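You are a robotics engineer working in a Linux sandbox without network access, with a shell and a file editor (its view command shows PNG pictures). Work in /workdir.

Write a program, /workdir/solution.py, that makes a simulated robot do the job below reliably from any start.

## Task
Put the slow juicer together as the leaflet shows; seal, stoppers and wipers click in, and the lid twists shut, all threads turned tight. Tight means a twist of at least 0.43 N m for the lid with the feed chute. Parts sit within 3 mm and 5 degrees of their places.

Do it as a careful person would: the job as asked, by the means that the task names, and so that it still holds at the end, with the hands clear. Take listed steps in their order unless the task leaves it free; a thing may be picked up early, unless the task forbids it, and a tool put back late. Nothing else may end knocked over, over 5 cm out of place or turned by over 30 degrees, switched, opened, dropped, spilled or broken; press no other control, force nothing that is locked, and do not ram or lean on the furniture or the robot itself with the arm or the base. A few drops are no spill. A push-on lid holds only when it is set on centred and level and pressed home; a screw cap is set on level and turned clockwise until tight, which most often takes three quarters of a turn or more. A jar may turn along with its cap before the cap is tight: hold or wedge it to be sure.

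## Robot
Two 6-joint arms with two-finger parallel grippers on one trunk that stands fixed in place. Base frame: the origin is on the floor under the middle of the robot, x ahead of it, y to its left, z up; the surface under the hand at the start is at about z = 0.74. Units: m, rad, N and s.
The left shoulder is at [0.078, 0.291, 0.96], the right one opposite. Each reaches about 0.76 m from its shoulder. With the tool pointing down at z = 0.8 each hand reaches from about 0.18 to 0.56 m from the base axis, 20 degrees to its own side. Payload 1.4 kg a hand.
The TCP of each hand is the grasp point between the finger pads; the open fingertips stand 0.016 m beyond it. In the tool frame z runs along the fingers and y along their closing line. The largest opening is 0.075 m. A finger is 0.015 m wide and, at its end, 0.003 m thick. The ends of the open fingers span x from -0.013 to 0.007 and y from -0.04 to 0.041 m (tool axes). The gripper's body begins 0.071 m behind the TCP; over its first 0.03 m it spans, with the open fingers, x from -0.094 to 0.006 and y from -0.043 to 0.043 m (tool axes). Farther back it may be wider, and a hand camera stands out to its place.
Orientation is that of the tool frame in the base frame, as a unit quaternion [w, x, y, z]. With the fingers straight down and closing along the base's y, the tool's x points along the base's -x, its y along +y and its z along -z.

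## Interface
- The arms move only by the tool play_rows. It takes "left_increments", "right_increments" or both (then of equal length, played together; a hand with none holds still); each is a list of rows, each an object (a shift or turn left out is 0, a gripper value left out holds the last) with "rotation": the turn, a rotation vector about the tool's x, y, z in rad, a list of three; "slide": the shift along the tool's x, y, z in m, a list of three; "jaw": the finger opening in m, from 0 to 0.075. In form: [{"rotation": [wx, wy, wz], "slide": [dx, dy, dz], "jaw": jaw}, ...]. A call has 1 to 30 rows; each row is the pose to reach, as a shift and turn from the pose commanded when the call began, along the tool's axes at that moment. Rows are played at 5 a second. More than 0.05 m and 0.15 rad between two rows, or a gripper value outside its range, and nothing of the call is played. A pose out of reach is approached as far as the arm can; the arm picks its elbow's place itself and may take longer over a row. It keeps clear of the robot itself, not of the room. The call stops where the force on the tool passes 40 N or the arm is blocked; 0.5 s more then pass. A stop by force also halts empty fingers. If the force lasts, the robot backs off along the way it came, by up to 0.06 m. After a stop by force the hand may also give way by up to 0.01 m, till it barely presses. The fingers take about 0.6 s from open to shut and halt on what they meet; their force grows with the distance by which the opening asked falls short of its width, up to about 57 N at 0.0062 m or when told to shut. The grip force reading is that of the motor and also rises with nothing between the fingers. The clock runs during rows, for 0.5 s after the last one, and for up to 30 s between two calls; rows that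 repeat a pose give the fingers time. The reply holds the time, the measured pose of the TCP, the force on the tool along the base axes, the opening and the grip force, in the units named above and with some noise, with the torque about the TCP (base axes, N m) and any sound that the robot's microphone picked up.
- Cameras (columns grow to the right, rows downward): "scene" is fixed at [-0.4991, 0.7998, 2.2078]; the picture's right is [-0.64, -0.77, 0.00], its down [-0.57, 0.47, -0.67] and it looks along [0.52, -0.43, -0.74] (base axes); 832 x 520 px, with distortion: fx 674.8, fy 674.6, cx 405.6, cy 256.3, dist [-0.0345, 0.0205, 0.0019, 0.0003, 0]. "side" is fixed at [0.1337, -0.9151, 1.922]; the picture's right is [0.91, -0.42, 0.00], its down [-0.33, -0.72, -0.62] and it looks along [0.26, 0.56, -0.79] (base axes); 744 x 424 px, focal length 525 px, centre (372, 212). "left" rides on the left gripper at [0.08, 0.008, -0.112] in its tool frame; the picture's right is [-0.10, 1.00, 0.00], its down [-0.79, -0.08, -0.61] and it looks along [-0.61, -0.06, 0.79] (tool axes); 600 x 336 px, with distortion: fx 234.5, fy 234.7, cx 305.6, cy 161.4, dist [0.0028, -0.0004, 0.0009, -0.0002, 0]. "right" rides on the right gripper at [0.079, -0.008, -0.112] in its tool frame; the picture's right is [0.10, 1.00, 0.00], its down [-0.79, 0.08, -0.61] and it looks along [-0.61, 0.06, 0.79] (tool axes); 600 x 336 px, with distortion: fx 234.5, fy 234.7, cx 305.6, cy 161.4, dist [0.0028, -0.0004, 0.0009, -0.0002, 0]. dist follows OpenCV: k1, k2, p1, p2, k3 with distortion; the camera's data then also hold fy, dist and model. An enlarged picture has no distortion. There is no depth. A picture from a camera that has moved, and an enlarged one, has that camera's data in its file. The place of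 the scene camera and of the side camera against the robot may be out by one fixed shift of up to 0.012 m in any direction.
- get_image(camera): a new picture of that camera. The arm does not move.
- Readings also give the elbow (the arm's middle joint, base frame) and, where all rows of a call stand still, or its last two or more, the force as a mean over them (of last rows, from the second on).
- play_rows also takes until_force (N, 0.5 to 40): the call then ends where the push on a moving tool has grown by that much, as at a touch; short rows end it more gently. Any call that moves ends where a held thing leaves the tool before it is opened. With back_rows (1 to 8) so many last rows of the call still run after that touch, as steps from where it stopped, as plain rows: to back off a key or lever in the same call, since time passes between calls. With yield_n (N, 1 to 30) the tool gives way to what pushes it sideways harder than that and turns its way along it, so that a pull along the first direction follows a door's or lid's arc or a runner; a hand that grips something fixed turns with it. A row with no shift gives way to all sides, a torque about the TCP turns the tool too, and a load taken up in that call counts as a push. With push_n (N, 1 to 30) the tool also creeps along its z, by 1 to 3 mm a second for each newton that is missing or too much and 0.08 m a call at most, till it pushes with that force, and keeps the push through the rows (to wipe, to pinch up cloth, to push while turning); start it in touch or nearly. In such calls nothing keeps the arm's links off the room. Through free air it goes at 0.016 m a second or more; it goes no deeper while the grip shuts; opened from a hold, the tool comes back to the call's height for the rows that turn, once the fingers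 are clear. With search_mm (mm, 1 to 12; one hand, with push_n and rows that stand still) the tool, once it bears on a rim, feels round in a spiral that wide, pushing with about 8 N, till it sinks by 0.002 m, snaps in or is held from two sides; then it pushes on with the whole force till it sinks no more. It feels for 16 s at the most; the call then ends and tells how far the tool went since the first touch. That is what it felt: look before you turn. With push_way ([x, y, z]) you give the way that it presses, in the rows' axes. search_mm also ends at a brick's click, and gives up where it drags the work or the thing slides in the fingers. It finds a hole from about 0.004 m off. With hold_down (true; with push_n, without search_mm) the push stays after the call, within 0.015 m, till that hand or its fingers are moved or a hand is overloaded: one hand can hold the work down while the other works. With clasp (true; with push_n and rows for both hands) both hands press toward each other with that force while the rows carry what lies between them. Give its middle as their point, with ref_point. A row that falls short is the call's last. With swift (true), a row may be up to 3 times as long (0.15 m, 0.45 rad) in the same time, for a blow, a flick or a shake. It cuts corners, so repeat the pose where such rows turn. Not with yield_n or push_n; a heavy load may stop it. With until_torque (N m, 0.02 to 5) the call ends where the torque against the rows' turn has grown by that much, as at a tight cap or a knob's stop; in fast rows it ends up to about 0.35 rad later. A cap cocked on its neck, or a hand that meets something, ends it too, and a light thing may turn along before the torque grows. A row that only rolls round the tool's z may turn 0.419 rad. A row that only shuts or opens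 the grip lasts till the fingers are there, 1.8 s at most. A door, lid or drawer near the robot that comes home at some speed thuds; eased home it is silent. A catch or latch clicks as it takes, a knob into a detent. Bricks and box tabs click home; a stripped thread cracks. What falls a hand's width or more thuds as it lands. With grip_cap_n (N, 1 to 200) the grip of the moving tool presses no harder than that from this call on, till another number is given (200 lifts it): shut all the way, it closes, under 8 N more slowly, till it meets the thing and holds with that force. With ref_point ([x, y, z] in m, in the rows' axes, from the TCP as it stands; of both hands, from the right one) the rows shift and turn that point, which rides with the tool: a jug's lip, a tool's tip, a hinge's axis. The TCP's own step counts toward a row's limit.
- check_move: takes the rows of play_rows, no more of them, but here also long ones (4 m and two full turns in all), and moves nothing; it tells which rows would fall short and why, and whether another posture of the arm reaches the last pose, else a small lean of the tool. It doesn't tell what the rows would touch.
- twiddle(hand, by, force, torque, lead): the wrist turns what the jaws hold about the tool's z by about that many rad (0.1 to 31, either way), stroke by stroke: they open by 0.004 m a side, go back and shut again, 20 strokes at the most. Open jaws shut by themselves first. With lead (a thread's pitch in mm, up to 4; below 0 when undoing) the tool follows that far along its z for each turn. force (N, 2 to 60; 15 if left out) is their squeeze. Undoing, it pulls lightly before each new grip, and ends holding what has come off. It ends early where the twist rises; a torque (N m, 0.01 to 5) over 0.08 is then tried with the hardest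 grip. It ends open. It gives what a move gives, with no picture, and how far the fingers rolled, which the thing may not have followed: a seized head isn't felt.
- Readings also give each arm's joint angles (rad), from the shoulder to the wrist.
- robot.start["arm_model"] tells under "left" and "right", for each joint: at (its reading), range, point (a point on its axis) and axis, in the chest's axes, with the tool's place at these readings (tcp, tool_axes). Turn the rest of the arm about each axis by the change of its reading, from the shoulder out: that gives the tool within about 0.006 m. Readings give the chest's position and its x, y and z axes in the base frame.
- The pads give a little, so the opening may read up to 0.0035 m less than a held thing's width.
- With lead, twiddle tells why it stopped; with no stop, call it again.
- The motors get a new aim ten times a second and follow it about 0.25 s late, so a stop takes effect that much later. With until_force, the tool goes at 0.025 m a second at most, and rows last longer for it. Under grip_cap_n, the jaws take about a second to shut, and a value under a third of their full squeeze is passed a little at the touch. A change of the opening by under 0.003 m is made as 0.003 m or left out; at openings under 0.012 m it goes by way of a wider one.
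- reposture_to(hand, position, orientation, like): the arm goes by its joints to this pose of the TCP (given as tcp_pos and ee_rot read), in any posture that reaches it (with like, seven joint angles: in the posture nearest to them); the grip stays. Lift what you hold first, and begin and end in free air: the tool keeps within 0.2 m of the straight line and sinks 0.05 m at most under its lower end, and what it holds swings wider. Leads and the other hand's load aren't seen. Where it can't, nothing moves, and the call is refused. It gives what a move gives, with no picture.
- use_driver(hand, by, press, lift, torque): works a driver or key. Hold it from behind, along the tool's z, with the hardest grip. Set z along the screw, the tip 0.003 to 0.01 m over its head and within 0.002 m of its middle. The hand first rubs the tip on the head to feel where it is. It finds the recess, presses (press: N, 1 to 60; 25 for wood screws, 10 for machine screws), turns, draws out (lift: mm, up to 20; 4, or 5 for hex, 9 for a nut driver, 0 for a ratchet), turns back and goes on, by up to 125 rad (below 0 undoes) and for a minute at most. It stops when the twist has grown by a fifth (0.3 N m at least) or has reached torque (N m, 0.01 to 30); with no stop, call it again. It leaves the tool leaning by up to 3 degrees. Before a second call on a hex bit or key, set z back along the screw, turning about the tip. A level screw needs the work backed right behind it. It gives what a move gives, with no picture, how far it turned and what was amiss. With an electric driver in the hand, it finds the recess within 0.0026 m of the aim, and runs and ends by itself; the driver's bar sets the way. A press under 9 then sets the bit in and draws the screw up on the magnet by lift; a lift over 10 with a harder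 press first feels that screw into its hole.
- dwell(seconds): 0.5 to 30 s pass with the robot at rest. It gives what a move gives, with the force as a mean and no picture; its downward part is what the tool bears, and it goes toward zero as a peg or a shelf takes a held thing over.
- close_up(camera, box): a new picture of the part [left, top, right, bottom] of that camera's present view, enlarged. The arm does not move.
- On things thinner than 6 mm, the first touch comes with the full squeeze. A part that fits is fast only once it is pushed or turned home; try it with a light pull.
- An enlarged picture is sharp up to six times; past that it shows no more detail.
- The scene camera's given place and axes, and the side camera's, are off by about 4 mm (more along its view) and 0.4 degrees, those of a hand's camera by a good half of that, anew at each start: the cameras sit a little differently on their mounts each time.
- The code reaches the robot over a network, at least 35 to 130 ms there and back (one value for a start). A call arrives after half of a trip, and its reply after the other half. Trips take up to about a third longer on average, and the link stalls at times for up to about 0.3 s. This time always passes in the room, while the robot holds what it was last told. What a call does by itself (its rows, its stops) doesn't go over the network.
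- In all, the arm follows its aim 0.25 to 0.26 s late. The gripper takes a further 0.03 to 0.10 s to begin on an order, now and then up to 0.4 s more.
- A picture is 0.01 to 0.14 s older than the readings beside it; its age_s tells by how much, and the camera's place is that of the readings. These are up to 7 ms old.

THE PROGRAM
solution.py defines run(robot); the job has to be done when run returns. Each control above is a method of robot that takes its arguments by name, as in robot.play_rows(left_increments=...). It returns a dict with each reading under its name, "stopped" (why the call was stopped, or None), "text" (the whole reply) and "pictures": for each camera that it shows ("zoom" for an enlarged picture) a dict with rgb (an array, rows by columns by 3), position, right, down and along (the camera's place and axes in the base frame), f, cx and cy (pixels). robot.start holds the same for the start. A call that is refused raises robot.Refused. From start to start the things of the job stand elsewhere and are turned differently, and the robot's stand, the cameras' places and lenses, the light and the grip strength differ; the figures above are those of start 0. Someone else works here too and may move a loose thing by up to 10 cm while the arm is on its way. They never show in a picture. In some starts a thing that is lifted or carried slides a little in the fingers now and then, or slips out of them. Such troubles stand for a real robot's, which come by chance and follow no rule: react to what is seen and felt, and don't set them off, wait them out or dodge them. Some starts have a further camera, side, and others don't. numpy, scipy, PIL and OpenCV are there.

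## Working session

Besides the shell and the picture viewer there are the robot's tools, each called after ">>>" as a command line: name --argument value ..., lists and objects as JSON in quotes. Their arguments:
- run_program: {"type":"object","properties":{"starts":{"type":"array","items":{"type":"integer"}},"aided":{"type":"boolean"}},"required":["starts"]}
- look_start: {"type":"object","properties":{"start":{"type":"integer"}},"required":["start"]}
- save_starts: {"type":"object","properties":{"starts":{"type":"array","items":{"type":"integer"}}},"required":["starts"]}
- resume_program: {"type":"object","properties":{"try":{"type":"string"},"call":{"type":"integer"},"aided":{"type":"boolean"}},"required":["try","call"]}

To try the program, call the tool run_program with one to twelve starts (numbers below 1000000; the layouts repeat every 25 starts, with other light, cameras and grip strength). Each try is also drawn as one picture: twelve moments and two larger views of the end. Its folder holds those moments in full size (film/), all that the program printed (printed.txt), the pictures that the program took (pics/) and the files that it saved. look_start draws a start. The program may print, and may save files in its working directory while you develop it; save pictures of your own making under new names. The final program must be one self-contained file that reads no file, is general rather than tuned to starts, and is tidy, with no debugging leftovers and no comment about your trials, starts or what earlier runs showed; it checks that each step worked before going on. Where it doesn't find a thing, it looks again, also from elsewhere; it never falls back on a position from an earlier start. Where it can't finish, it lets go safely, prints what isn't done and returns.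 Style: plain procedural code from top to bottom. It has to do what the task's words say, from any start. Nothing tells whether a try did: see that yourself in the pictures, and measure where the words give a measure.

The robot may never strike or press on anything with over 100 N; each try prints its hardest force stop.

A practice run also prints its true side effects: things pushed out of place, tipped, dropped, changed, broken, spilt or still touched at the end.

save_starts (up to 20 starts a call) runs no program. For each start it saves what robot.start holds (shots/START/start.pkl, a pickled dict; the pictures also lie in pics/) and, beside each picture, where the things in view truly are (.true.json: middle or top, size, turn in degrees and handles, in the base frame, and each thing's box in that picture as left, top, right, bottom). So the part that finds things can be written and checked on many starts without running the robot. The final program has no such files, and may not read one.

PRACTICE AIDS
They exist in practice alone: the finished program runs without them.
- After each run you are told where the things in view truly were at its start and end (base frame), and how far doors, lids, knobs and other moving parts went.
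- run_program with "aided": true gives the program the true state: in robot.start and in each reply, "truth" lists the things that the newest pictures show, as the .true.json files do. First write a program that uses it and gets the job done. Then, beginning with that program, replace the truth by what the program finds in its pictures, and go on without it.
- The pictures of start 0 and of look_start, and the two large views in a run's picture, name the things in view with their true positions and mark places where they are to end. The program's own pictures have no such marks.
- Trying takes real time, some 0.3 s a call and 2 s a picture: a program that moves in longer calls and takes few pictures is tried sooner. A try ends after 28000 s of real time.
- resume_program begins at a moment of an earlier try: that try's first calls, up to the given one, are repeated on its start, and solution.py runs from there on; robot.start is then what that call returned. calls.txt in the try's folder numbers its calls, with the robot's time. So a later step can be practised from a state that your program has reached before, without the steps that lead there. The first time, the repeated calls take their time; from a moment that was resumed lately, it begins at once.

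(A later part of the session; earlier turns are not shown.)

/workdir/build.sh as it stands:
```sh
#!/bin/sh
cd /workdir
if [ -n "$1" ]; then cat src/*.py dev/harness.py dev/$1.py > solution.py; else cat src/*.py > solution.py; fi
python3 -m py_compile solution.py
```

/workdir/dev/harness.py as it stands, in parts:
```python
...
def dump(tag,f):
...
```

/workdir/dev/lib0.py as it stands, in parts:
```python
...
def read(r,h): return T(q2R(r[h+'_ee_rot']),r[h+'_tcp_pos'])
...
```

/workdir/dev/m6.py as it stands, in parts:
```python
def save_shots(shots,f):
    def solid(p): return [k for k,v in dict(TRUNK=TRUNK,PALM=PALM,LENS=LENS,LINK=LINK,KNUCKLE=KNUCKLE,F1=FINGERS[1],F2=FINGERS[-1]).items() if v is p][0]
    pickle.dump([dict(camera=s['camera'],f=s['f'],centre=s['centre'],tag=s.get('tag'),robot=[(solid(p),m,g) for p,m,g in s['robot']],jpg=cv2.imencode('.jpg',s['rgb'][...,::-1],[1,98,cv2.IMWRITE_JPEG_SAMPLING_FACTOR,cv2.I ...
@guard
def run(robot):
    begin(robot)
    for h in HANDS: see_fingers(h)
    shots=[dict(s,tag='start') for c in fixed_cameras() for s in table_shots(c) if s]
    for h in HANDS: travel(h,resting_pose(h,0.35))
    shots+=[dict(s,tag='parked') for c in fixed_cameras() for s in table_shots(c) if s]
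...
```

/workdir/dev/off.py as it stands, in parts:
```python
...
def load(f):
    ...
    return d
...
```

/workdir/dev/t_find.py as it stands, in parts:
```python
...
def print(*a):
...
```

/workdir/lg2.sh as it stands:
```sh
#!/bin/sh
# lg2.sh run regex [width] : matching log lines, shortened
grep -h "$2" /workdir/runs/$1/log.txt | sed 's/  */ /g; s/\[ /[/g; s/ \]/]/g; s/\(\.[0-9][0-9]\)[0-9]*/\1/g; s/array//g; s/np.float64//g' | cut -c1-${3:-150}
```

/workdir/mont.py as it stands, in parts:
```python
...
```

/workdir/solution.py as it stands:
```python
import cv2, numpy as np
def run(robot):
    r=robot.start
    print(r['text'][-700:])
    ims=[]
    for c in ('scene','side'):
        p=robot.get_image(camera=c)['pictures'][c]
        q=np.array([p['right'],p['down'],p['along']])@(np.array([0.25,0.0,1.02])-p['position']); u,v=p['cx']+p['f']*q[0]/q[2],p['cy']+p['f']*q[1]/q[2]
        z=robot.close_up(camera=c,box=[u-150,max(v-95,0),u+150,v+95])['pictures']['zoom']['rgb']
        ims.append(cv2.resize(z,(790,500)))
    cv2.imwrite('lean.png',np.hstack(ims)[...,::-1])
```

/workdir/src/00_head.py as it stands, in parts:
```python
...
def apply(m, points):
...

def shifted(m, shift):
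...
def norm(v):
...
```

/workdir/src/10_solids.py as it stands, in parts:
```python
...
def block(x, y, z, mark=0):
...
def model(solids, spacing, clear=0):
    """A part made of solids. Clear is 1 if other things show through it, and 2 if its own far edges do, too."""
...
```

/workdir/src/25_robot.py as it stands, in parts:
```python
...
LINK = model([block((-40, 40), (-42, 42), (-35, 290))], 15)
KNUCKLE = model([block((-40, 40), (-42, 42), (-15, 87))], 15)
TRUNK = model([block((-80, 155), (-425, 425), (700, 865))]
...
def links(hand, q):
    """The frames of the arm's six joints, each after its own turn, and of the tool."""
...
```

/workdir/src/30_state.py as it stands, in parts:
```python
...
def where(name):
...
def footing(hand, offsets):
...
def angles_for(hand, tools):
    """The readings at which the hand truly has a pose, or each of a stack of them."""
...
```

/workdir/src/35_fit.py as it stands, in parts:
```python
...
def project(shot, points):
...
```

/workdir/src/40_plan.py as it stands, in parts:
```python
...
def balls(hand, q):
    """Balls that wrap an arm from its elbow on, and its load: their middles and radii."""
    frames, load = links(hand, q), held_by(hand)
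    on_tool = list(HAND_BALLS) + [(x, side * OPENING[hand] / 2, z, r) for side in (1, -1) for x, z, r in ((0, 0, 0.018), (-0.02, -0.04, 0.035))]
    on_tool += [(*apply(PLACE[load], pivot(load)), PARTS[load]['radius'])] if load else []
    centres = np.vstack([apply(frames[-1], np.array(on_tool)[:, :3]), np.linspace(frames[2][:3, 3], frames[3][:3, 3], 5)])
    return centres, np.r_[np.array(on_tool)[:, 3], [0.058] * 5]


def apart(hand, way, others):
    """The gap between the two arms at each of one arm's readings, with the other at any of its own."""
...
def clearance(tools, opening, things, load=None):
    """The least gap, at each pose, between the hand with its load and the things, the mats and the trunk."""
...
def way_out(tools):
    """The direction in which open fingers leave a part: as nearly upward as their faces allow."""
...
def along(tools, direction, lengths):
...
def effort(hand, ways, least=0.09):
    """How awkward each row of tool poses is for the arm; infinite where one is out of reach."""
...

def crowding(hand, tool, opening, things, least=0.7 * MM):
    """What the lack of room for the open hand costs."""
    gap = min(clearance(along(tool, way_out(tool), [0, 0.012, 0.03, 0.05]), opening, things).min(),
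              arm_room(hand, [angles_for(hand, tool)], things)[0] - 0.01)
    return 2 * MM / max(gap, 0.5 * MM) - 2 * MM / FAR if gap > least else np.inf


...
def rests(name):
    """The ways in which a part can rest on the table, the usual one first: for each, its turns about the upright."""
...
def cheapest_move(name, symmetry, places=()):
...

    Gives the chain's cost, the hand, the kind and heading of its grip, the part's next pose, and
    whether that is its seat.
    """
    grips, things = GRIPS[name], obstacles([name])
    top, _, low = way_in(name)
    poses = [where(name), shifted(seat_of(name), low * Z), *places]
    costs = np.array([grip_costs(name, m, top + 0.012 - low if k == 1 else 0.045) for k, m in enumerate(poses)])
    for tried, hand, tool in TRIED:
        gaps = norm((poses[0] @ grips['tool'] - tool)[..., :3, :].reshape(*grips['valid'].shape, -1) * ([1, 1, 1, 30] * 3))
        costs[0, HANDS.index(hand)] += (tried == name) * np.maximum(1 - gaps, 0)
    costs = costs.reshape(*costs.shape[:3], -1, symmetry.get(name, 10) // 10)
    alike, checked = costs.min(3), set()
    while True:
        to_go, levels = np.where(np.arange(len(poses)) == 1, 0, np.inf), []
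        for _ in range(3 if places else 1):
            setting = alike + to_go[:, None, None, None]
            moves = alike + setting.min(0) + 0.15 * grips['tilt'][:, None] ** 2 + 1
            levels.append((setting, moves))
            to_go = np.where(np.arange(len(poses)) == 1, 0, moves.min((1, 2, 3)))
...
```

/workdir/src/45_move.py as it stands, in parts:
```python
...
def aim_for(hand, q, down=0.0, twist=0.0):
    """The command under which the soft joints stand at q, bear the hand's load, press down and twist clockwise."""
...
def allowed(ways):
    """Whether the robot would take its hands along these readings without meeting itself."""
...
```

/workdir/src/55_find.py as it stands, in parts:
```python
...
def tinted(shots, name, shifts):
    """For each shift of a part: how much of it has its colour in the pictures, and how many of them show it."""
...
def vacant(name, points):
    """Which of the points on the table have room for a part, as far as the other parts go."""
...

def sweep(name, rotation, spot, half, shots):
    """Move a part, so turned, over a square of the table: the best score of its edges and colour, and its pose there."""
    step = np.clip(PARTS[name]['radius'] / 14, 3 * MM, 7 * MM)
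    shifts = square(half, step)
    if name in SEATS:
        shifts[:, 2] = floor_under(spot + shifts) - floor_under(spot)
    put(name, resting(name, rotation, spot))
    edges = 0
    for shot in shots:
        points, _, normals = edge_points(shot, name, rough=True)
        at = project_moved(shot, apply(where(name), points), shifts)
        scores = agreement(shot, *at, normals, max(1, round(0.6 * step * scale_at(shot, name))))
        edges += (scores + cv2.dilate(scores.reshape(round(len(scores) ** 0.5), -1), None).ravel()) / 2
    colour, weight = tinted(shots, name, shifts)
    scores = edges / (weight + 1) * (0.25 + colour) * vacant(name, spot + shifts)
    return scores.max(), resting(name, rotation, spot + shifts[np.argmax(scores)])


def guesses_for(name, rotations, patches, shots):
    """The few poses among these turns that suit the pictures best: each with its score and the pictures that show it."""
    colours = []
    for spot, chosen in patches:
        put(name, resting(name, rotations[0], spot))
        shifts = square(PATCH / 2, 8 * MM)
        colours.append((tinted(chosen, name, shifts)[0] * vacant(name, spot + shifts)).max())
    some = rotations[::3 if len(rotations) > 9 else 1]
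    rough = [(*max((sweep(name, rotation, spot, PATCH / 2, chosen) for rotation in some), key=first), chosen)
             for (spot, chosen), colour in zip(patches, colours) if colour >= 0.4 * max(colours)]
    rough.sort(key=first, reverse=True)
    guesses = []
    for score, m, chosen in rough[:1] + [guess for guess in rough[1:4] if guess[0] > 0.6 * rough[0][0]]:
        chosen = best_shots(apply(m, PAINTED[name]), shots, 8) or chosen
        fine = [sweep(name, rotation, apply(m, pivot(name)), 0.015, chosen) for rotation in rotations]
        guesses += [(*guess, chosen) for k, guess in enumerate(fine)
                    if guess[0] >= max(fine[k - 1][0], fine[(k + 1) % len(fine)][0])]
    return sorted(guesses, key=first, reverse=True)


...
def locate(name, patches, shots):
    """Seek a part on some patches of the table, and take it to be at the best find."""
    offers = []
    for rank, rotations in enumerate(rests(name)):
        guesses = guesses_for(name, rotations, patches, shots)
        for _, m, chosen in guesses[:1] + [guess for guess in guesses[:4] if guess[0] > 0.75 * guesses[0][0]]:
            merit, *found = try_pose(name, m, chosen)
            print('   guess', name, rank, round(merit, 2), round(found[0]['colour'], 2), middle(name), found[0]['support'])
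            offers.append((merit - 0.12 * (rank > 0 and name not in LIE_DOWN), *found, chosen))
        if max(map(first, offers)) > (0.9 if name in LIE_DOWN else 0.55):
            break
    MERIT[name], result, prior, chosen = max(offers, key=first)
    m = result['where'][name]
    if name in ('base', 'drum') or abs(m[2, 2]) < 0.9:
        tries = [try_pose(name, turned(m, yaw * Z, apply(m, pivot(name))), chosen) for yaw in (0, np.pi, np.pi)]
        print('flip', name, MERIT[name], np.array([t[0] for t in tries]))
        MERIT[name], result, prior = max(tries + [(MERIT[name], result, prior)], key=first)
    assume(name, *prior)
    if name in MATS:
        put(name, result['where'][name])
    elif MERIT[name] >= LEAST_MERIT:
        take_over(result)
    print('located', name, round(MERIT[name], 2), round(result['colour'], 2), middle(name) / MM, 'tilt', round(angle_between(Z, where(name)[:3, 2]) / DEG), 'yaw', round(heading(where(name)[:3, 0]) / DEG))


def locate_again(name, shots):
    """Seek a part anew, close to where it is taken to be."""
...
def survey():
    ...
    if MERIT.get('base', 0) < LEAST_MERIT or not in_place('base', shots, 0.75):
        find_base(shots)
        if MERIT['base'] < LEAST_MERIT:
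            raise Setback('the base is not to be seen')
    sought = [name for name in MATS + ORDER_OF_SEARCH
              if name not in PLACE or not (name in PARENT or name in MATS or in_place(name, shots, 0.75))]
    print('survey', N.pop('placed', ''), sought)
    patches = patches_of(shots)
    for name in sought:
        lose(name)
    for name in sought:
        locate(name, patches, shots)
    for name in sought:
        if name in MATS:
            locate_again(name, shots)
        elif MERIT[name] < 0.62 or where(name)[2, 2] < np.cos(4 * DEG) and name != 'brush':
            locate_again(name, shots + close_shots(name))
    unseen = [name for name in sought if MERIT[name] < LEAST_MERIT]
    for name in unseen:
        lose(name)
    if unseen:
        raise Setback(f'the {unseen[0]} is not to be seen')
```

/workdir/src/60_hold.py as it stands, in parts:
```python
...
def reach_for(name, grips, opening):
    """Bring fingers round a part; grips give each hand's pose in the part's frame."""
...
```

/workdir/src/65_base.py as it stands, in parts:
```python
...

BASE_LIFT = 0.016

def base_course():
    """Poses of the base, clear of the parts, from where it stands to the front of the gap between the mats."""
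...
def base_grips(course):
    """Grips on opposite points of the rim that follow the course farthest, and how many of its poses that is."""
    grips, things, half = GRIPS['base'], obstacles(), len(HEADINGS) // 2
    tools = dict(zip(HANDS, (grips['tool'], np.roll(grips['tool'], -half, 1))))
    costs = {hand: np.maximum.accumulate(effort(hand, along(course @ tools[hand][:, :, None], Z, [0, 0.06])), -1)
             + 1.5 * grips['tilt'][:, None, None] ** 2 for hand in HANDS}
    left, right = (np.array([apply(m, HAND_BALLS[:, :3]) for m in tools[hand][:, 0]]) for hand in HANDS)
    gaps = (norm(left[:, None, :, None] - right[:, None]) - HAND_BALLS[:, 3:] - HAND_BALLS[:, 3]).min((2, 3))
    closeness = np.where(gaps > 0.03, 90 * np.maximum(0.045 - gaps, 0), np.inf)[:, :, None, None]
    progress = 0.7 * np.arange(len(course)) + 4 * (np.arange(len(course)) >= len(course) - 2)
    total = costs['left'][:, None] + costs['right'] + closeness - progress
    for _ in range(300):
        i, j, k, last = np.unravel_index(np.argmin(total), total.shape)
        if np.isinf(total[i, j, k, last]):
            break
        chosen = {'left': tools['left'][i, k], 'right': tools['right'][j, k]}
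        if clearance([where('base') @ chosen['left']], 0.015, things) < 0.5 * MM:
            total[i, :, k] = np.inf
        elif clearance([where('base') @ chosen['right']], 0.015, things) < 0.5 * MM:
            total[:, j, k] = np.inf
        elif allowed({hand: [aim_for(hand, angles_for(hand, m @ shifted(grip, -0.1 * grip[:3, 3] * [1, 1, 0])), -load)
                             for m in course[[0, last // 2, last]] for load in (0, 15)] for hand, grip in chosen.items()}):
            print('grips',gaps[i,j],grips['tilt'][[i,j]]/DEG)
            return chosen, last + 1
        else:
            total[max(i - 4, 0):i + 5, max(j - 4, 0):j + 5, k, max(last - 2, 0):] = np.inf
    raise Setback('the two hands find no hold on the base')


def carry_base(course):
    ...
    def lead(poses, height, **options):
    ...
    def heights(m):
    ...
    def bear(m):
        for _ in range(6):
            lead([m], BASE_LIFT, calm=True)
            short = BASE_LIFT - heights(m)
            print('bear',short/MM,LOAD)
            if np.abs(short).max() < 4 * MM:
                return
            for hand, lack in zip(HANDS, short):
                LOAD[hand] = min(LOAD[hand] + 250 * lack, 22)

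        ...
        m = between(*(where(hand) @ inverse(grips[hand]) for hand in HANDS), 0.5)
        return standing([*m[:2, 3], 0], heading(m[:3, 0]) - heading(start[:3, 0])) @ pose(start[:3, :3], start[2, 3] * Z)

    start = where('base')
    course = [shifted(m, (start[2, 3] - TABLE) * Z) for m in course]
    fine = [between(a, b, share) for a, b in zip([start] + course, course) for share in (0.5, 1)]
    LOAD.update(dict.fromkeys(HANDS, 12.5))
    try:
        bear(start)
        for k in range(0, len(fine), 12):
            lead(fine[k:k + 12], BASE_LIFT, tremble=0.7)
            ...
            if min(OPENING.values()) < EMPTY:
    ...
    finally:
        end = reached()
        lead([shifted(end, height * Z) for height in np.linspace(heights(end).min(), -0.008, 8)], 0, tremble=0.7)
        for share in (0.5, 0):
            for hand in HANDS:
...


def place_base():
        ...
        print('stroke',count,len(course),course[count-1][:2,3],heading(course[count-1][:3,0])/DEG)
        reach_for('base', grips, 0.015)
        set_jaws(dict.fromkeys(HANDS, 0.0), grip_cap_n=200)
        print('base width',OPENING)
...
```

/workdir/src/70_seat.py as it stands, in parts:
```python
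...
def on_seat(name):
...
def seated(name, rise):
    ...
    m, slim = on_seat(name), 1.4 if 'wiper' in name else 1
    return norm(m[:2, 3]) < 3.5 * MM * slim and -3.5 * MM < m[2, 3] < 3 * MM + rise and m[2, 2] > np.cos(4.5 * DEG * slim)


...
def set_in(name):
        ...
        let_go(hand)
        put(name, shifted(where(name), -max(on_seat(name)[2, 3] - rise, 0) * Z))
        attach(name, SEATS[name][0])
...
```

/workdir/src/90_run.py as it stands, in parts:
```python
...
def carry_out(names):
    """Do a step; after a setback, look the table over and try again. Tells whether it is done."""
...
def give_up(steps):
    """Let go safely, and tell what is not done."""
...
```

View /workdir/runs/037_start68/lean.png

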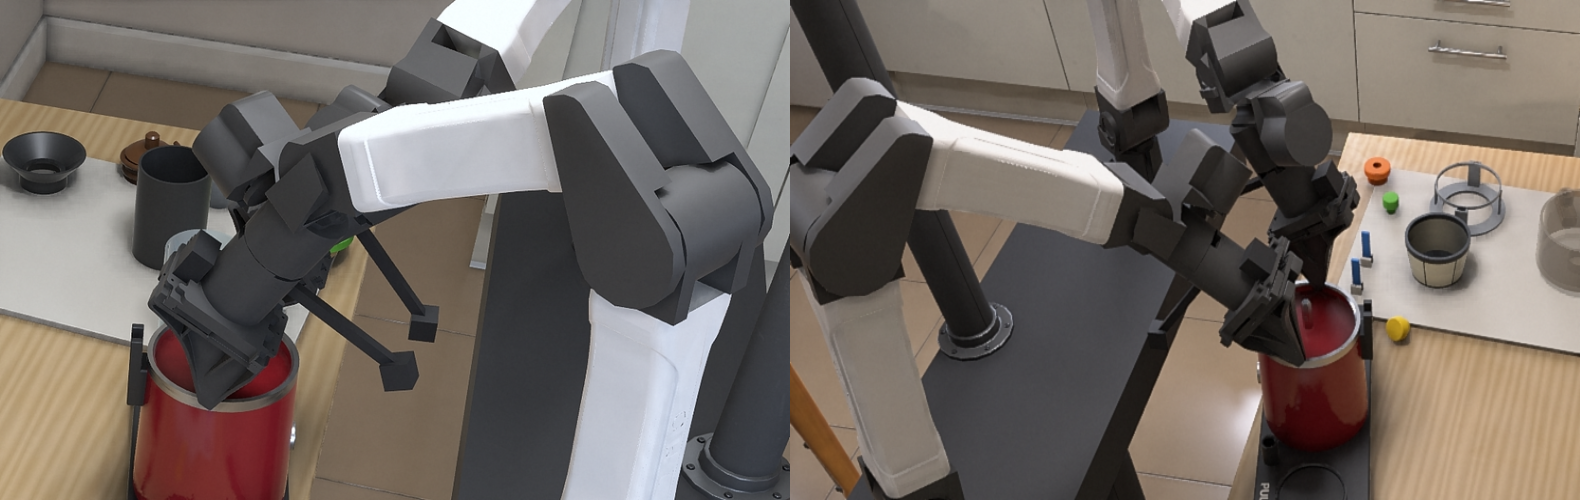

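```bash
cd /workdir && ./lg2.sh 036_start68 'bear\|carry\|base width' 140; ./lg2.sh 036_start68 'located.*mat' 140; for s in 036_start57 036_start78 035_start50 035_start53; do echo $s; ./lg2.sh $s 'bear\|carry\|stroke\|grips' 60; done
```

```text
[149 147] base width {'left': 0.00, 'right': 0.00}
[150 150] bear [-0.67 0.3] {'left': 12.5, 'right': 12.5}
[151 153] carry [17.73 17.32] [([3.51, -1.95, -1.73]), ([-0.4 , -2.93, -1.32])] {'left': 0.00, 'right': 0.00}
[152 155] carry [22.21 24.53] [([2.65, 1.29, -6.21]), ([0.41, -0.09, -8.53])] {'left': 0.00, 'right': 0.00}
[205 193] base width {'left': 0.00, 'right': 0.00}
[206 196] bear [-1.08 0.67] {'left': 12.5, 'right': 12.5}
[207 199] carry [11.87 13.36] [([-1.79, 2.99, 4.13]), ([-4.43, 1.23, 2.64])] {'left': 0.00, 'right': 0.00}
[208 202] carry [12.78 13.7] [([-1.1 , 3.49, 3.22]), ([-4.12, -1.3 , 2.3])] {'left': 0.00, 'right': 0.00}
[209 205] carry [16.21 18.24] [([-2.76, 2.7 , -0.21]), ([-6.03, -2.92, -2.24])] {'left': 0.00, 'right': 0.00}
[210 208] carry [15.63 17.2] [([-0.12, 4.86, 0.37]), ([-1.44, 2.25, -1.2])] {'left': 0.00, 'right': 0.00}
[96 66] located left mat 0.77 0.51 [549. 369.47 750.3] tilt 0 yaw -3
[96 66] located right mat 0.68 0.42 [520.06 -311.21 750.43] tilt 0 yaw -4
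[96 66] located left mat 0.76 0.51 [550.31 367.29 750.12] tilt 0 yaw -3
[96 66] located right mat 0.72 0.42 [520.57 -311.72 749.57] tilt 0 yaw -4
036_start57
[168 150] grips 0.04 [25. 70.]
[168 150] stroke 17 23 [0.33 -0.01] -119.99
[211 194] bear [-0.41 1.84] {'left': 12.5, 'right': 12.5}
[212 197] carry [12.42 12.3] [([-2.28, 5.42, 3.58]), ([0.48,
[213 200] carry [14.56 13.87] [([-1.82, 2.08, 1.44]), ([0.52
[214 203] carry [14.74 14.9] [([-0. , 1.97, 1.26]), ([-0.53,
[227 212] grips 0.05 [-10. 10.]
[227 212] stroke 8 8 [0.29 -0.01] -100.0
[264 246] bear [1.38 4.04] {'left': 12.5, 'right': 12.5}
[265 249] bear [-1.09 1.66] {'left': (12.84), 'right': (13.5
[266 252] carry [19.52 15.75] [([-1.6 , 0.86, -3.52]), ([1.8
[267 253] carry [19.38 15.56] [([-2.38, 1.94, -3.38]), ([0.9
036_start78
[120 119] grips 0.04 [40. 0.]
[120 119] stroke 21 21 [0.3 0.02] -90.0
[161 151] bear [0.87 2.39] {'left': 12.5, 'right': 12.5}
[162 154] carry [15.77 12.7] [([-5.12, 3.26, 0.23]), ([-2.25
[163 157] carry [20.59 18.2] [([-6.33, 4.56, -4.59]), ([0.75
[164 161] carry [17.43 15.4] [([-0.86, -0.52, -1.43]), ([2.2
[165 162] carry [18.87 18.85] [([-0.73, 0.06, -2.87]), ([1.8
035_start50
[131 142] grips 0.05 [-25. 20.]
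[131 142] stroke 17 17 [0.34 -0.06] -90.0
[171 180] bear [1.7 1.99] {'left': 12.5, 'right': 12.5}
[172 183] carry [12.97 11.66] [([-3.43, 2.43, 3.03]), ([-2.2
[173 186] carry [14.14 13.6] [([-3.48, 2.6 , 1.86]), ([-2.57
[174 189] carry [14.82 14.05] [([-2.64, 2.07, 1.18]), ([-2.7
035_start53
[139 142] grips 0.04 [40. 0.]
[139 142] stroke 22 22 [0.3 0.02] -90.0
[177 171] bear [-0.7 3.13] {'left': 12.5, 'right': 12.5}
[178 175] carry [15.95 12.82] [([-4.15, 4.33, 0.05]), ([-2.1
[179 178] carry [19.73 17.28] [([-4.72, 3.2 , -3.73]), ([1.4
[180 181] carry [15.95 14.29] [([-2.29, -1.56, 0.05]), ([1.3
[181 183] carry [17.58 16.46] [([-1.09, -0.37, -1.58]), ([2.
```

```bash
cd /workdir && cat > /tmp/a.py <<'E'
exec(open('/workdir/dev/off.py').read())
import json
d=pickle.load(open('/workdir/runs/036_start68/views/025.pkl','rb'))
for k,v in d['state'].items(): globals()[k].clear(); globals()[k].update(v)
import re
t=open('/workdir/runs/037_start68/printed.txt').read()
Q={'left':[0.618,0.082,2.03,0.538,1.756,0.564],'right':[0.93,0.182,2.059,0.241,2.211,0.764]}
Q={h:np.array([-q[0] if h=='left' else q[0],q[1],q[2],q[3],q[4]-np.pi/2 if h=='right' else np.pi/2-q[4],q[5] if h=='right' else -q[5]]) for h,q in Q.items()}
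print({h:q/DEG for h,q in Q.items()})
ims=[]
for f,cam in zip(sorted(glob.glob('/workdir/runs/037_start68/pics/*zoom.png')),('scene','side')):
    j=json.load(open(f[:-3]+'json')); im=cv2.imread(f); sh=dict(camera=cam,f=j['f'],centre=np.array([j['cx'],j['cy']]))
    for h in HANDS:
        q=Q[h]+OFFSETS[h][:6]; F=[footing(h,OFFSETS[h])@m for m in links(h,q)]
        cs,rs=balls(h,q); cs=apply(footing(h,OFFSETS[h]),cs)
        for c,r in zip(cs,rs):
            p,z=project(sh,c); cv2.circle(im,tuple(int(x) for x in p),int(r*sh['f']/z),(0,255,0) if h=='left' else (255,255,0),1)
        for c,r in ((apply(F[3],[-0.06,0,0.07]),0.045),):
            p,z=project(sh,c); cv2.circle(im,tuple(int(x) for x in p),int(r*sh['f']/z),(0,0,255),1)
    ims.append(cv2.resize(im,(790,int(790*im.shape[0]/im.shape[1])))[:450])
cv2.imwrite('/workdir/v/a.png',np.hstack(ims))
print([apply(links(h,Q[h])[3],[-0.06,0,0.07]) for h in HANDS])
E
python3 /tmp/a.py
```

```text
{'left': array([-35.41,   4.7 , 116.31,  30.83, -10.61, -32.31]), 'right': array([ 53.29,  10.43, 117.97,  13.81,  36.68,  43.77])}
[array([0.36, 0.09, 1.11]), array([0.29, 0.01, 1.1 ])]
```

View /workdir/v/a.png

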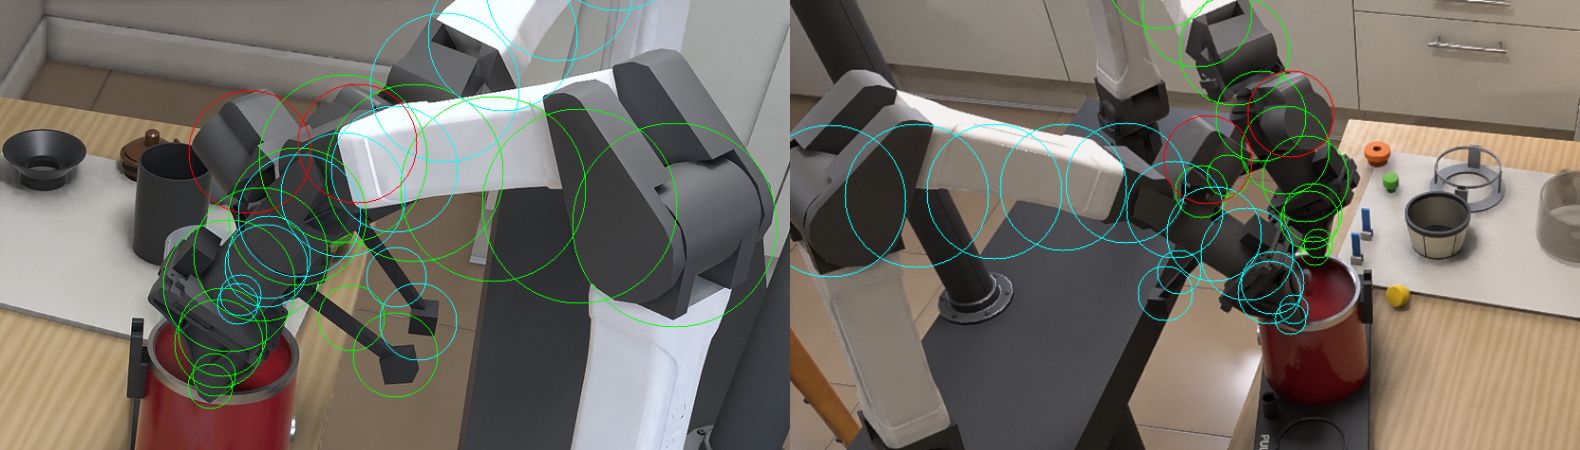

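```bash
cd /workdir && python3 - <<'E'
from dev.ed import *
sub('40',"""    centres = np.vstack([apply(frames[-1], np.array(on_tool)[:, :3]), np.linspace(frames[2][:3, 3], frames[3][:3, 3], 5)])
    return centres, np.r_[np.array(on_tool)[:, 3], [0.058] * 5]
""","""    centres = np.vstack([apply(frames[-1], np.array(on_tool)[:, :3]), apply(frames[3], [-0.06, 0, 0.07]),
                         np.linspace(frames[2][:3, 3], frames[3][:3, 3], 5)])
    return centres, np.r_[np.array(on_tool)[:, 3], 0.05, [0.058] * 5]
""")
sub('25',"KNUCKLE = model([block((-40, 40), (-42, 42), (-15, 87))], 15)","KNUCKLE = model([block((-40, 40), (-42, 42), (-15, 87)), block((-95, -40), (-30, 30), (45, 105))], 15)")
sub('65',"BASE_LIFT = 0.016","BASE_LIFT = 0.034")
cut('65',"        if clearance([where('base') @ chosen['left']]","            print('grips'","""        poses = course[[0, last // 2, last]]
        ways = zip(*(angles_for(hand, poses @ grip) for hand, grip in chosen.items()))
        if clearance([where('base') @ chosen['left']], 0.015, things) < 0.5 * MM:
            total[i, :, k] = np.inf
        elif clearance([where('base') @ chosen['right']], 0.015, things) < 0.5 * MM:
            total[:, j, k] = np.inf
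        elif min(apart('left', [a], [b])[0] for a, b in ways) < 0.025:
            total[max(i - 1, 0):i + 2, max(j - 1, 0):j + 2, k, max(last - 1, 0):] = np.inf
        elif allowed({hand: [aim_for(hand, angles_for(hand, m @ shifted(grip, -0.1 * grip[:3, 3] * [1, 1, 0])), -load)
                             for m in poses for load in (0, 15)] for hand, grip in chosen.items()}):
""")
sub('65',"for _ in range(300):","for _ in range(1000):")
sub('65',"""        bear(start)
""","""        lead([shifted(start, height * Z) for height in np.linspace(0, BASE_LIFT, 8)], 0, tremble=0.7)
        bear(start)
""")
sub('65',"np.linspace(heights(end).min(), -0.008, 8)","np.linspace(heights(end).min(), -0.008, 16)")
sub('70',"-3.5 * MM < m[2, 3] <","-8 * MM < m[2, 3] <")
sub('70',"put(name, shifted(where(name), -max(on_seat(name)[2, 3] - rise, 0) * Z))","height = on_seat(name)[2, 3]\n        put(name, shifted(where(name), (np.clip(height, 0, rise) - height) * Z))")
# colour-blind second pass
sub('55',"def sweep(name, rotation, spot, half, shots):","def sweep(name, rotation, spot, half, shots, leeway):")
sub('55',"(0.25 + colour) * vacant","(0.25 + np.maximum(colour, leeway)) * vacant")
sub('55',"def guesses_for(name, rotations, patches, shots):\n    \"\"\"The few poses among these turns that suit the pictures best: each with its score and the pictures that show it.\"\"\"",
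 "def guesses_for(name, rotations, patches, shots, leeway):\n    \"\"\"The few poses among these turns that suit the pictures best: each with its score and the pictures that show it.\n\n    Leeway is how much of a part counts as having its colour in any case.\n    \"\"\"")
sub('55',"colours.append((tinted(chosen, name, shifts)[0] * vacant(name, spot + shifts)).max())","colours.append((np.maximum(tinted(chosen, name, shifts)[0], leeway) * vacant(name, spot + shifts)).max())")
sub('55',"sweep(name, rotation, spot, PATCH / 2, chosen)","sweep(name, rotation, spot, PATCH / 2, chosen, leeway)")
sub('55',"0.015, chosen) for rotation","0.015, chosen, leeway) for rotation")
sub('55',"""    for rank, rotations in enumerate(rests(name)):
        guesses = guesses_for(name, rotations, patches, shots)
""","""    for leeway, (rank, rotations) in itertools.product((0.0, 1.0), enumerate(rests(name))):
        if offers and max(map(first, offers)) > (0.9 if name in LIE_DOWN and not leeway else 0.55):
            break
        guesses = guesses_for(name, rotations, patches, shots, leeway)
""")
sub('55',"""        if max(map(first, offers)) > (0.9 if name in LIE_DOWN else 0.55):
            break
""","")
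sub('55',"""    for name in sought:
        if name in MATS:
            locate_again(name, shots)
        elif MERIT[name] < 0.62 or where(name)[2, 2] < np.cos(4 * DEG) and name != 'brush':
""","""    for name in MATS:
        locate_again(name, shots)
    for name in sought:
        if name in SEATS and (MERIT[name] < 0.62 or where(name)[2, 2] < np.cos(4 * DEG) and name != 'brush'):
""")
sub('55',"unseen = [name for name in sought if MERIT[name] < LEAST_MERIT]","unseen = [name for name in sought if name in SEATS and MERIT[name] < LEAST_MERIT]")
# harness: keep the first survey's pictures for offline work
open('dev/harness.py','a').write('''
def save_shots(shots,f):
    def solid(p): return [k for k,v in dict(TRUNK=TRUNK,PALM=PALM,LENS=LENS,LINK=LINK,KNUCKLE=KNUCKLE,F1=FINGERS[1],F2=FINGERS[-1]).items() if v is p][0]
    pickle.dump([dict(camera=s['camera'],f=s['f'],centre=s['centre'],tag=None if 'view' in s['camera'] else 'parked',robot=[(solid(p),m,g) for p,m,g in s['robot']],jpg=cv2.imencode('.jpg',s['rgb'][...,::-1],[1,98,cv2.IMWRITE_JPEG_SAMPLING_FACTOR,cv2.IMWRITE_JPEG_SAMPLING_FACTOR_444])[1]) for s in shots if s],open(f,'wb'))
_find_base=find_base
def find_base(shots):
    if not MERIT and not globals().get('MOCK'): save_shots(shots,f'/workdir/tours/{START}_shots.pkl'); dump('tour',f'/workdir/tours/{START}_state.pkl')
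    _find_base(shots)
''')
E
cat mk.sh; tail -25 dev/m8.py | cut -c1-220
```

```text
#!/bin/sh
# mk.sh starts... : mock in two processes
cd /workdir; a=""; b=""; i=0; for s in "$@"; do if [ $((i%2)) = 0 ]; then a="$a $s"; else b="$b $s"; fi; i=$((i+1)); done
python3 dev/mock.py $a > /tmp/m1.txt 2>&1 & python3 dev/mock.py $b > /tmp/m2.txt 2>&1; wait; cat /tmp/m1.txt /tmp/m2.txt | tr '\n' '|' | sed 's/FAILED Setback://g; s/limit 0|/\n/g'
def survey():
    if not MERIT: truth_init(); dev_survey(); MERIT.update(dict.fromkeys(PARTS,0.7))
def check_table(*a): pass
def allow_jolt(*a): pass
def snaps(): return 2
_place_base=place_base
def place_base():
    WIDTH.update(left=0.004,right=0.004); _place_base(); WIDTH.clear()
@guard
def run(robot):
    begin(robot)
    for names in STEPS:
        if not carry_out(names): give_up([names]); builtins.print('GAVE UP',names); return
def stroke(*a): return True
def review_grip(*a): pass
```

```bash
cd /workdir && ./build.sh m8 && time ./mk.sh 0 1 2 3 4 5 6 7 8 9 10 11 12 13 14 15 16 17 18 19 | cut -c1-300
```

```text
0 sim 942 calls 616 cpu 32 
2 sim 990 calls 639 cpu 33 
4 sim 978 calls 638 cpu 29 
GAVE UP ('base',)|6 sim 90 calls 102 cpu 17 limit 78|8 sim 1034 calls 679 cpu 37 
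10 sim 954 calls 627 cpu 29 
12 sim 929 calls 612 cpu 29 
14 sim 966 calls 637 cpu 33 
16 sim 994 calls 639 cpu 37 limit 6|18 sim 974 calls 643 cpu 32 
1 sim 950 calls 623 cpu 34 
3 sim 945 calls 622 cpu 30 
5 sim 989 calls 650 cpu 30 
7 sim 940 calls 613 cpu 26 
9 sim 1000 calls 659 cpu 32 
11 sim 967 calls 648 cpu 40 
13 sim 951 calls 613 cpu 31 
15 sim 937 calls 620 cpu 29 
17 sim 1018 calls 660 cpu 40 
19 sim 917 calls 617 cpu 31 
real	5m38.763s
user	10m52.272s
sys	0m1.961s
```

```bash
cd /workdir && ls /tmp/mock | head -3; grep -h 'Setback\|stroke\|grips' /tmp/mock/*start6/log.txt | cut -c1-120 | head -12; for s in 0 1 2 3 4 5 7 8 9 10 11 12 13 14 15 16 17 18 19; do echo -n "$s: "; grep -h 'stroke\|grips\|Setback' /tmp/mock/*start$s/log.txt | sed 's/^\[[0-9 ]*\] //; s/\(\.[0-9][0-9]\)[0-9]*/\1/g; s/  */ /g' | tr '\n' ' ' | cut -c1-200; echo; done
```

```text
000_start0
000_start1
000_start10
[8 13] grips 0.06501515811645431 [75. 40.]
[8 13] stroke 15 24 [ 0.43 -0.03] -15.000000000000002
[18 27] Setback: the left hand cannot reach that far.
[22 31] grips 0.06501515811645431 [75. 40.]
[22 31] stroke 15 24 [ 0.43 -0.03] -15.000000000000002
[31 36] Setback: the left hand cannot reach that far.
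[35 39] grips 0.06501515811645431 [75. 40.]
[35 39] stroke 15 24 [ 0.43 -0.03] -15.000000000000002
[44 44] Setback: the left hand cannot reach that far.
[48 48] grips 0.06501515811645431 [75. 40.]
[48 48] stroke 15 24 [ 0.43 -0.03] -15.000000000000002
[57 53] Setback: the left hand cannot reach that far.
0: grips 0.05 [40. -5.] stroke 17 17 [ 0.34 -0.06] -90.0 

1: grips 0.04 [-5. 35.] stroke 19 19 [ 0.3 -0.02] -90.0 

2: grips 0.04 [60. 30.] stroke 19 26 [ 0.33 -0.05] -50.0 grips 0.05 [ 35. -10.] stroke 8 8 [ 0.3 -0.07] -90.0 

3: grips 0.05 [70. 0.] stroke 19 21 [0.3 0.02] -94.99 

4: grips 0.05 [ 35. -15.] stroke 8 14 [ 0.34 -0.1 ] -55.0 grips 0.05 [ 35. -10.] stroke 7 7 [ 0.3 -0.1] -90.0 

5: grips 0.04 [35. 70.] stroke 16 22 [0.44 0.03] -45.0 grips 0.04 [ 5. 45.] stroke 7 7 [0.42 0.03] -90.0 

7: grips 0.05 [ 40. -10.] stroke 19 23 [ 0.32 -0. ] -110.0 

8: grips 0.04 [40. 0.] stroke 10 16 [0.34 0.02] -105.0 grips 0.04 [ 25. -20.] stroke 7 7 [0.3 0.02] -90.0 

9: grips 0.04 [55. 20.] stroke 12 25 [ 0.43 -0.05] 15.00 grips 0.04 [ 5. 45.] stroke 9 14 [ 0.35 -0.06] -55.0 grips 0.05 [ 35. -10.] stroke 6 6 [ 0.33 -0.07] -90.0 

10: grips 0.06 [-5. 70.] stroke 21 21 [0.3 0.03] -90.0 

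11: grips 0.04 [60. 20.] stroke 15 22 [ 0.42 -0.1 ] -144.99 grips 0.04 [40. 0.] stroke 8 8 [ 0.39 -0.09] -90.0 

12: grips 0.04 [-5. 35.] stroke 16 16 [0.32 0.03] -90.0 

13: grips 0.05 [ 0. 70.] stroke 18 18 [ 0.28 -0. ] -80.0 

14: grips 0.03 [40. 70.] stroke 16 25 [0.45 0.03] -15.00 grips 0.05 [10. 55.] stroke 10 10 [ 0.44 -0.02] -90.0 

15: grips 0.05 [-15. 30.] stroke 16 16 [0.3 0.01] -90.0 

16: grips 0.06 [70. -5.] stroke 15 21 [ 0.41 -0.05] -135.0 grips 0.04 [35. -5.] stroke 7 7 [ 0.38 -0.05] -90.0 

17: grips 0.05 [-5. 50.] stroke 15 21 [ 0.37 -0.06] -50.0 grips 0.05 [ 35. -10.] stroke 7 7 [ 0.32 -0.08] -90.0 

18: grips 0.04 [30. 70.] stroke 7 28 [0.54 0.02] -105.0 grips 0.04 [30. 70.] stroke 23 23 [0.37 0.04] -80.0 

19: grips 0.04 [35. 70.] stroke 18 22 [0.42 0.08] -65.0 
```

```bash
cd /workdir && python3 - <<'E'
from dev.ed import *
sub('40',"""    for tried, hand, tool in TRIED:
        gaps = norm((poses[0] @ grips['tool'] - tool)[..., :3, :].reshape(*grips['valid'].shape, -1) * ([1, 1, 1, 30] * 3))
        costs[0, HANDS.index(hand)] += (tried == name) * np.maximum(1 - gaps, 0)
""","""    costs[0] += [tried_before(name, hand, poses[0] @ grips['tool']) for hand in HANDS]
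""")
sub('40',"""def crowding(""","""def tried_before(name, hand, tools):
    \"\"\"How much each tool pose resembles the grips on a part that the present step has tried already.\"\"\"
    likenesses = [1 - norm(norm((tools - tool)[..., :3, :] * [1, 1, 1, 30])) for *who, tool in TRIED if who == [name, hand]]
    return np.clip(likenesses + [0 * tools[..., 0, 0]], 0, 1).sum(0)


def crowding(""")
sub('65',"""    costs = {hand: np.maximum.accumulate(effort(hand, along(course @ tools[hand][:, :, None], Z, [0, 0.06])), -1)
             + 1.5 * grips['tilt'][:, None, None] ** 2 for hand in HANDS}
""","""    costs = {}
    for hand in HANDS:
        poses, tilt = course @ tools[hand][:, :, None], grips['tilt'][:, None]
        awkward = effort(hand, np.concatenate([along(poses, Z, [0, 0.045]), along(poses, way_out(poses), [0.055])], -3))
        shunned = 1.5 * tilt ** 2 + 3 * tilt ** 4 + 3 * tried_before('base', hand, poses[:, :, 0])
        costs[hand] = np.maximum.accumulate(awkward, -1) + shunned[..., None]
""")
sub('65',"for a, b in ways) < 0.025:","for a, b in ways) < 0.018:")
sub('65',"""    for _ in range(6):
        course = base_course()""","""    for _ in range(8):
        course = base_course()""")
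sub('65',"""        reach_for('base', grips, 0.015)
""","""        TRIED.extend(('base', hand, where('base') @ grip) for hand, grip in grips.items())
        reach_for('base', grips, 0.015)
""")
sub('dev/m8.py',"if not carry_out(names): give_up([names]); builtins.print('GAVE UP',names); return","if not carry_out(names): give_up([names]); builtins.print('GAVE UP',names); return\n        if names[0]==os.environ.get('UNTIL'): return")
E
cat > bs.sh <<'E'
for s in "$@"; do echo -n "$s: "; grep -h 'stroke\|grips\|Setback' /tmp/mock/*start$s/log.txt | sed 's/^\[[0-9 ]*\] //; s/\(\.[0-9][0-9]\)[0-9]*/\1/g; s/  */ /g; s/grips 0.0. //g; s/stroke //g' | tr '\n' ' ' | cut -c1-200; done
E
./build.sh m8 && rm -rf /tmp/mock/* && time UNTIL=base ./mk.sh $(seq 0 19) >/dev/null; sh bs.sh $(seq 0 19)
```

```text
0: [-10. 30.] 17 17 [ 0.34 -0.06] -90.0 
1: [-5. 30.] 19 19 [ 0.3 -0.02] -90.0 
2: [45. 5.] 14 26 [ 0.39 -0.07] -35.0 [-10. 30.] 13 13 [ 0.3 -0.07] -90.0 
3: [40. 0.] 17 21 [0.32 0.02] -105.0 
4: [ 5. 45.] 10 14 [ 0.32 -0.1 ] -65.0 
5: [35. 60.] 14 22 [0.46 0.03] -25.00 [ 5. 40.] 9 9 [0.42 0.03] -90.0 
6: [50. 70.] 15 24 [ 0.43 -0.03] -15.00 [45. 5.] 11 11 [ 0.37 -0.05] -90.0 
7: [ 65. -10.] 23 23 [ 0.29 -0. ] -100.0 
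8: [40. 0.] 10 16 [0.34 0.02] -105.0 [ 20. -20.] 7 7 [0.3 0.02] -90.0 
9: [55. 15.] 14 25 [ 0.41 -0.05] -5.00 [45. 5.] 12 12 [ 0.33 -0.07] -90.0 
10: [-5. 65.] 21 21 [0.3 0.03] -90.0 
11: [50. 15.] 15 22 [ 0.42 -0.1 ] -144.99 [35. 0.] 8 8 [ 0.39 -0.09] -90.0 
12: [-5. 30.] 16 16 [0.32 0.03] -90.0 
13: [-5. 65.] 18 18 [ 0.28 -0. ] -80.0 
14: [35. 65.] 16 25 [0.45 0.03] -15.00 [10. 50.] 10 10 [ 0.44 -0.02] -90.0 
15: [ 25. -15.] 16 16 [0.3 0.01] -90.0 
16: [60. 20.] 15 21 [ 0.41 -0.05] -135.0 [30. -5.] 7 7 [ 0.38 -0.05] -90.0 
17: [ 0. 50.] 18 21 [ 0.34 -0.08] -74.99 
18: [25. 60.] 7 28 [0.54 0.02] -105.0 [30. 65.] 23 23 [0.37 0.04] -80.0 
19: [30. 60.] 16 22 [0.44 0.07] -45.0 [ 0. 35.] 7 7 [0.4 0.07] -90.0 
real	1m23.292s
user	2m33.641s
sys	0m1.409s
```

```bash
cd /workdir && ./build.sh m7
```

```text
(no output)
```

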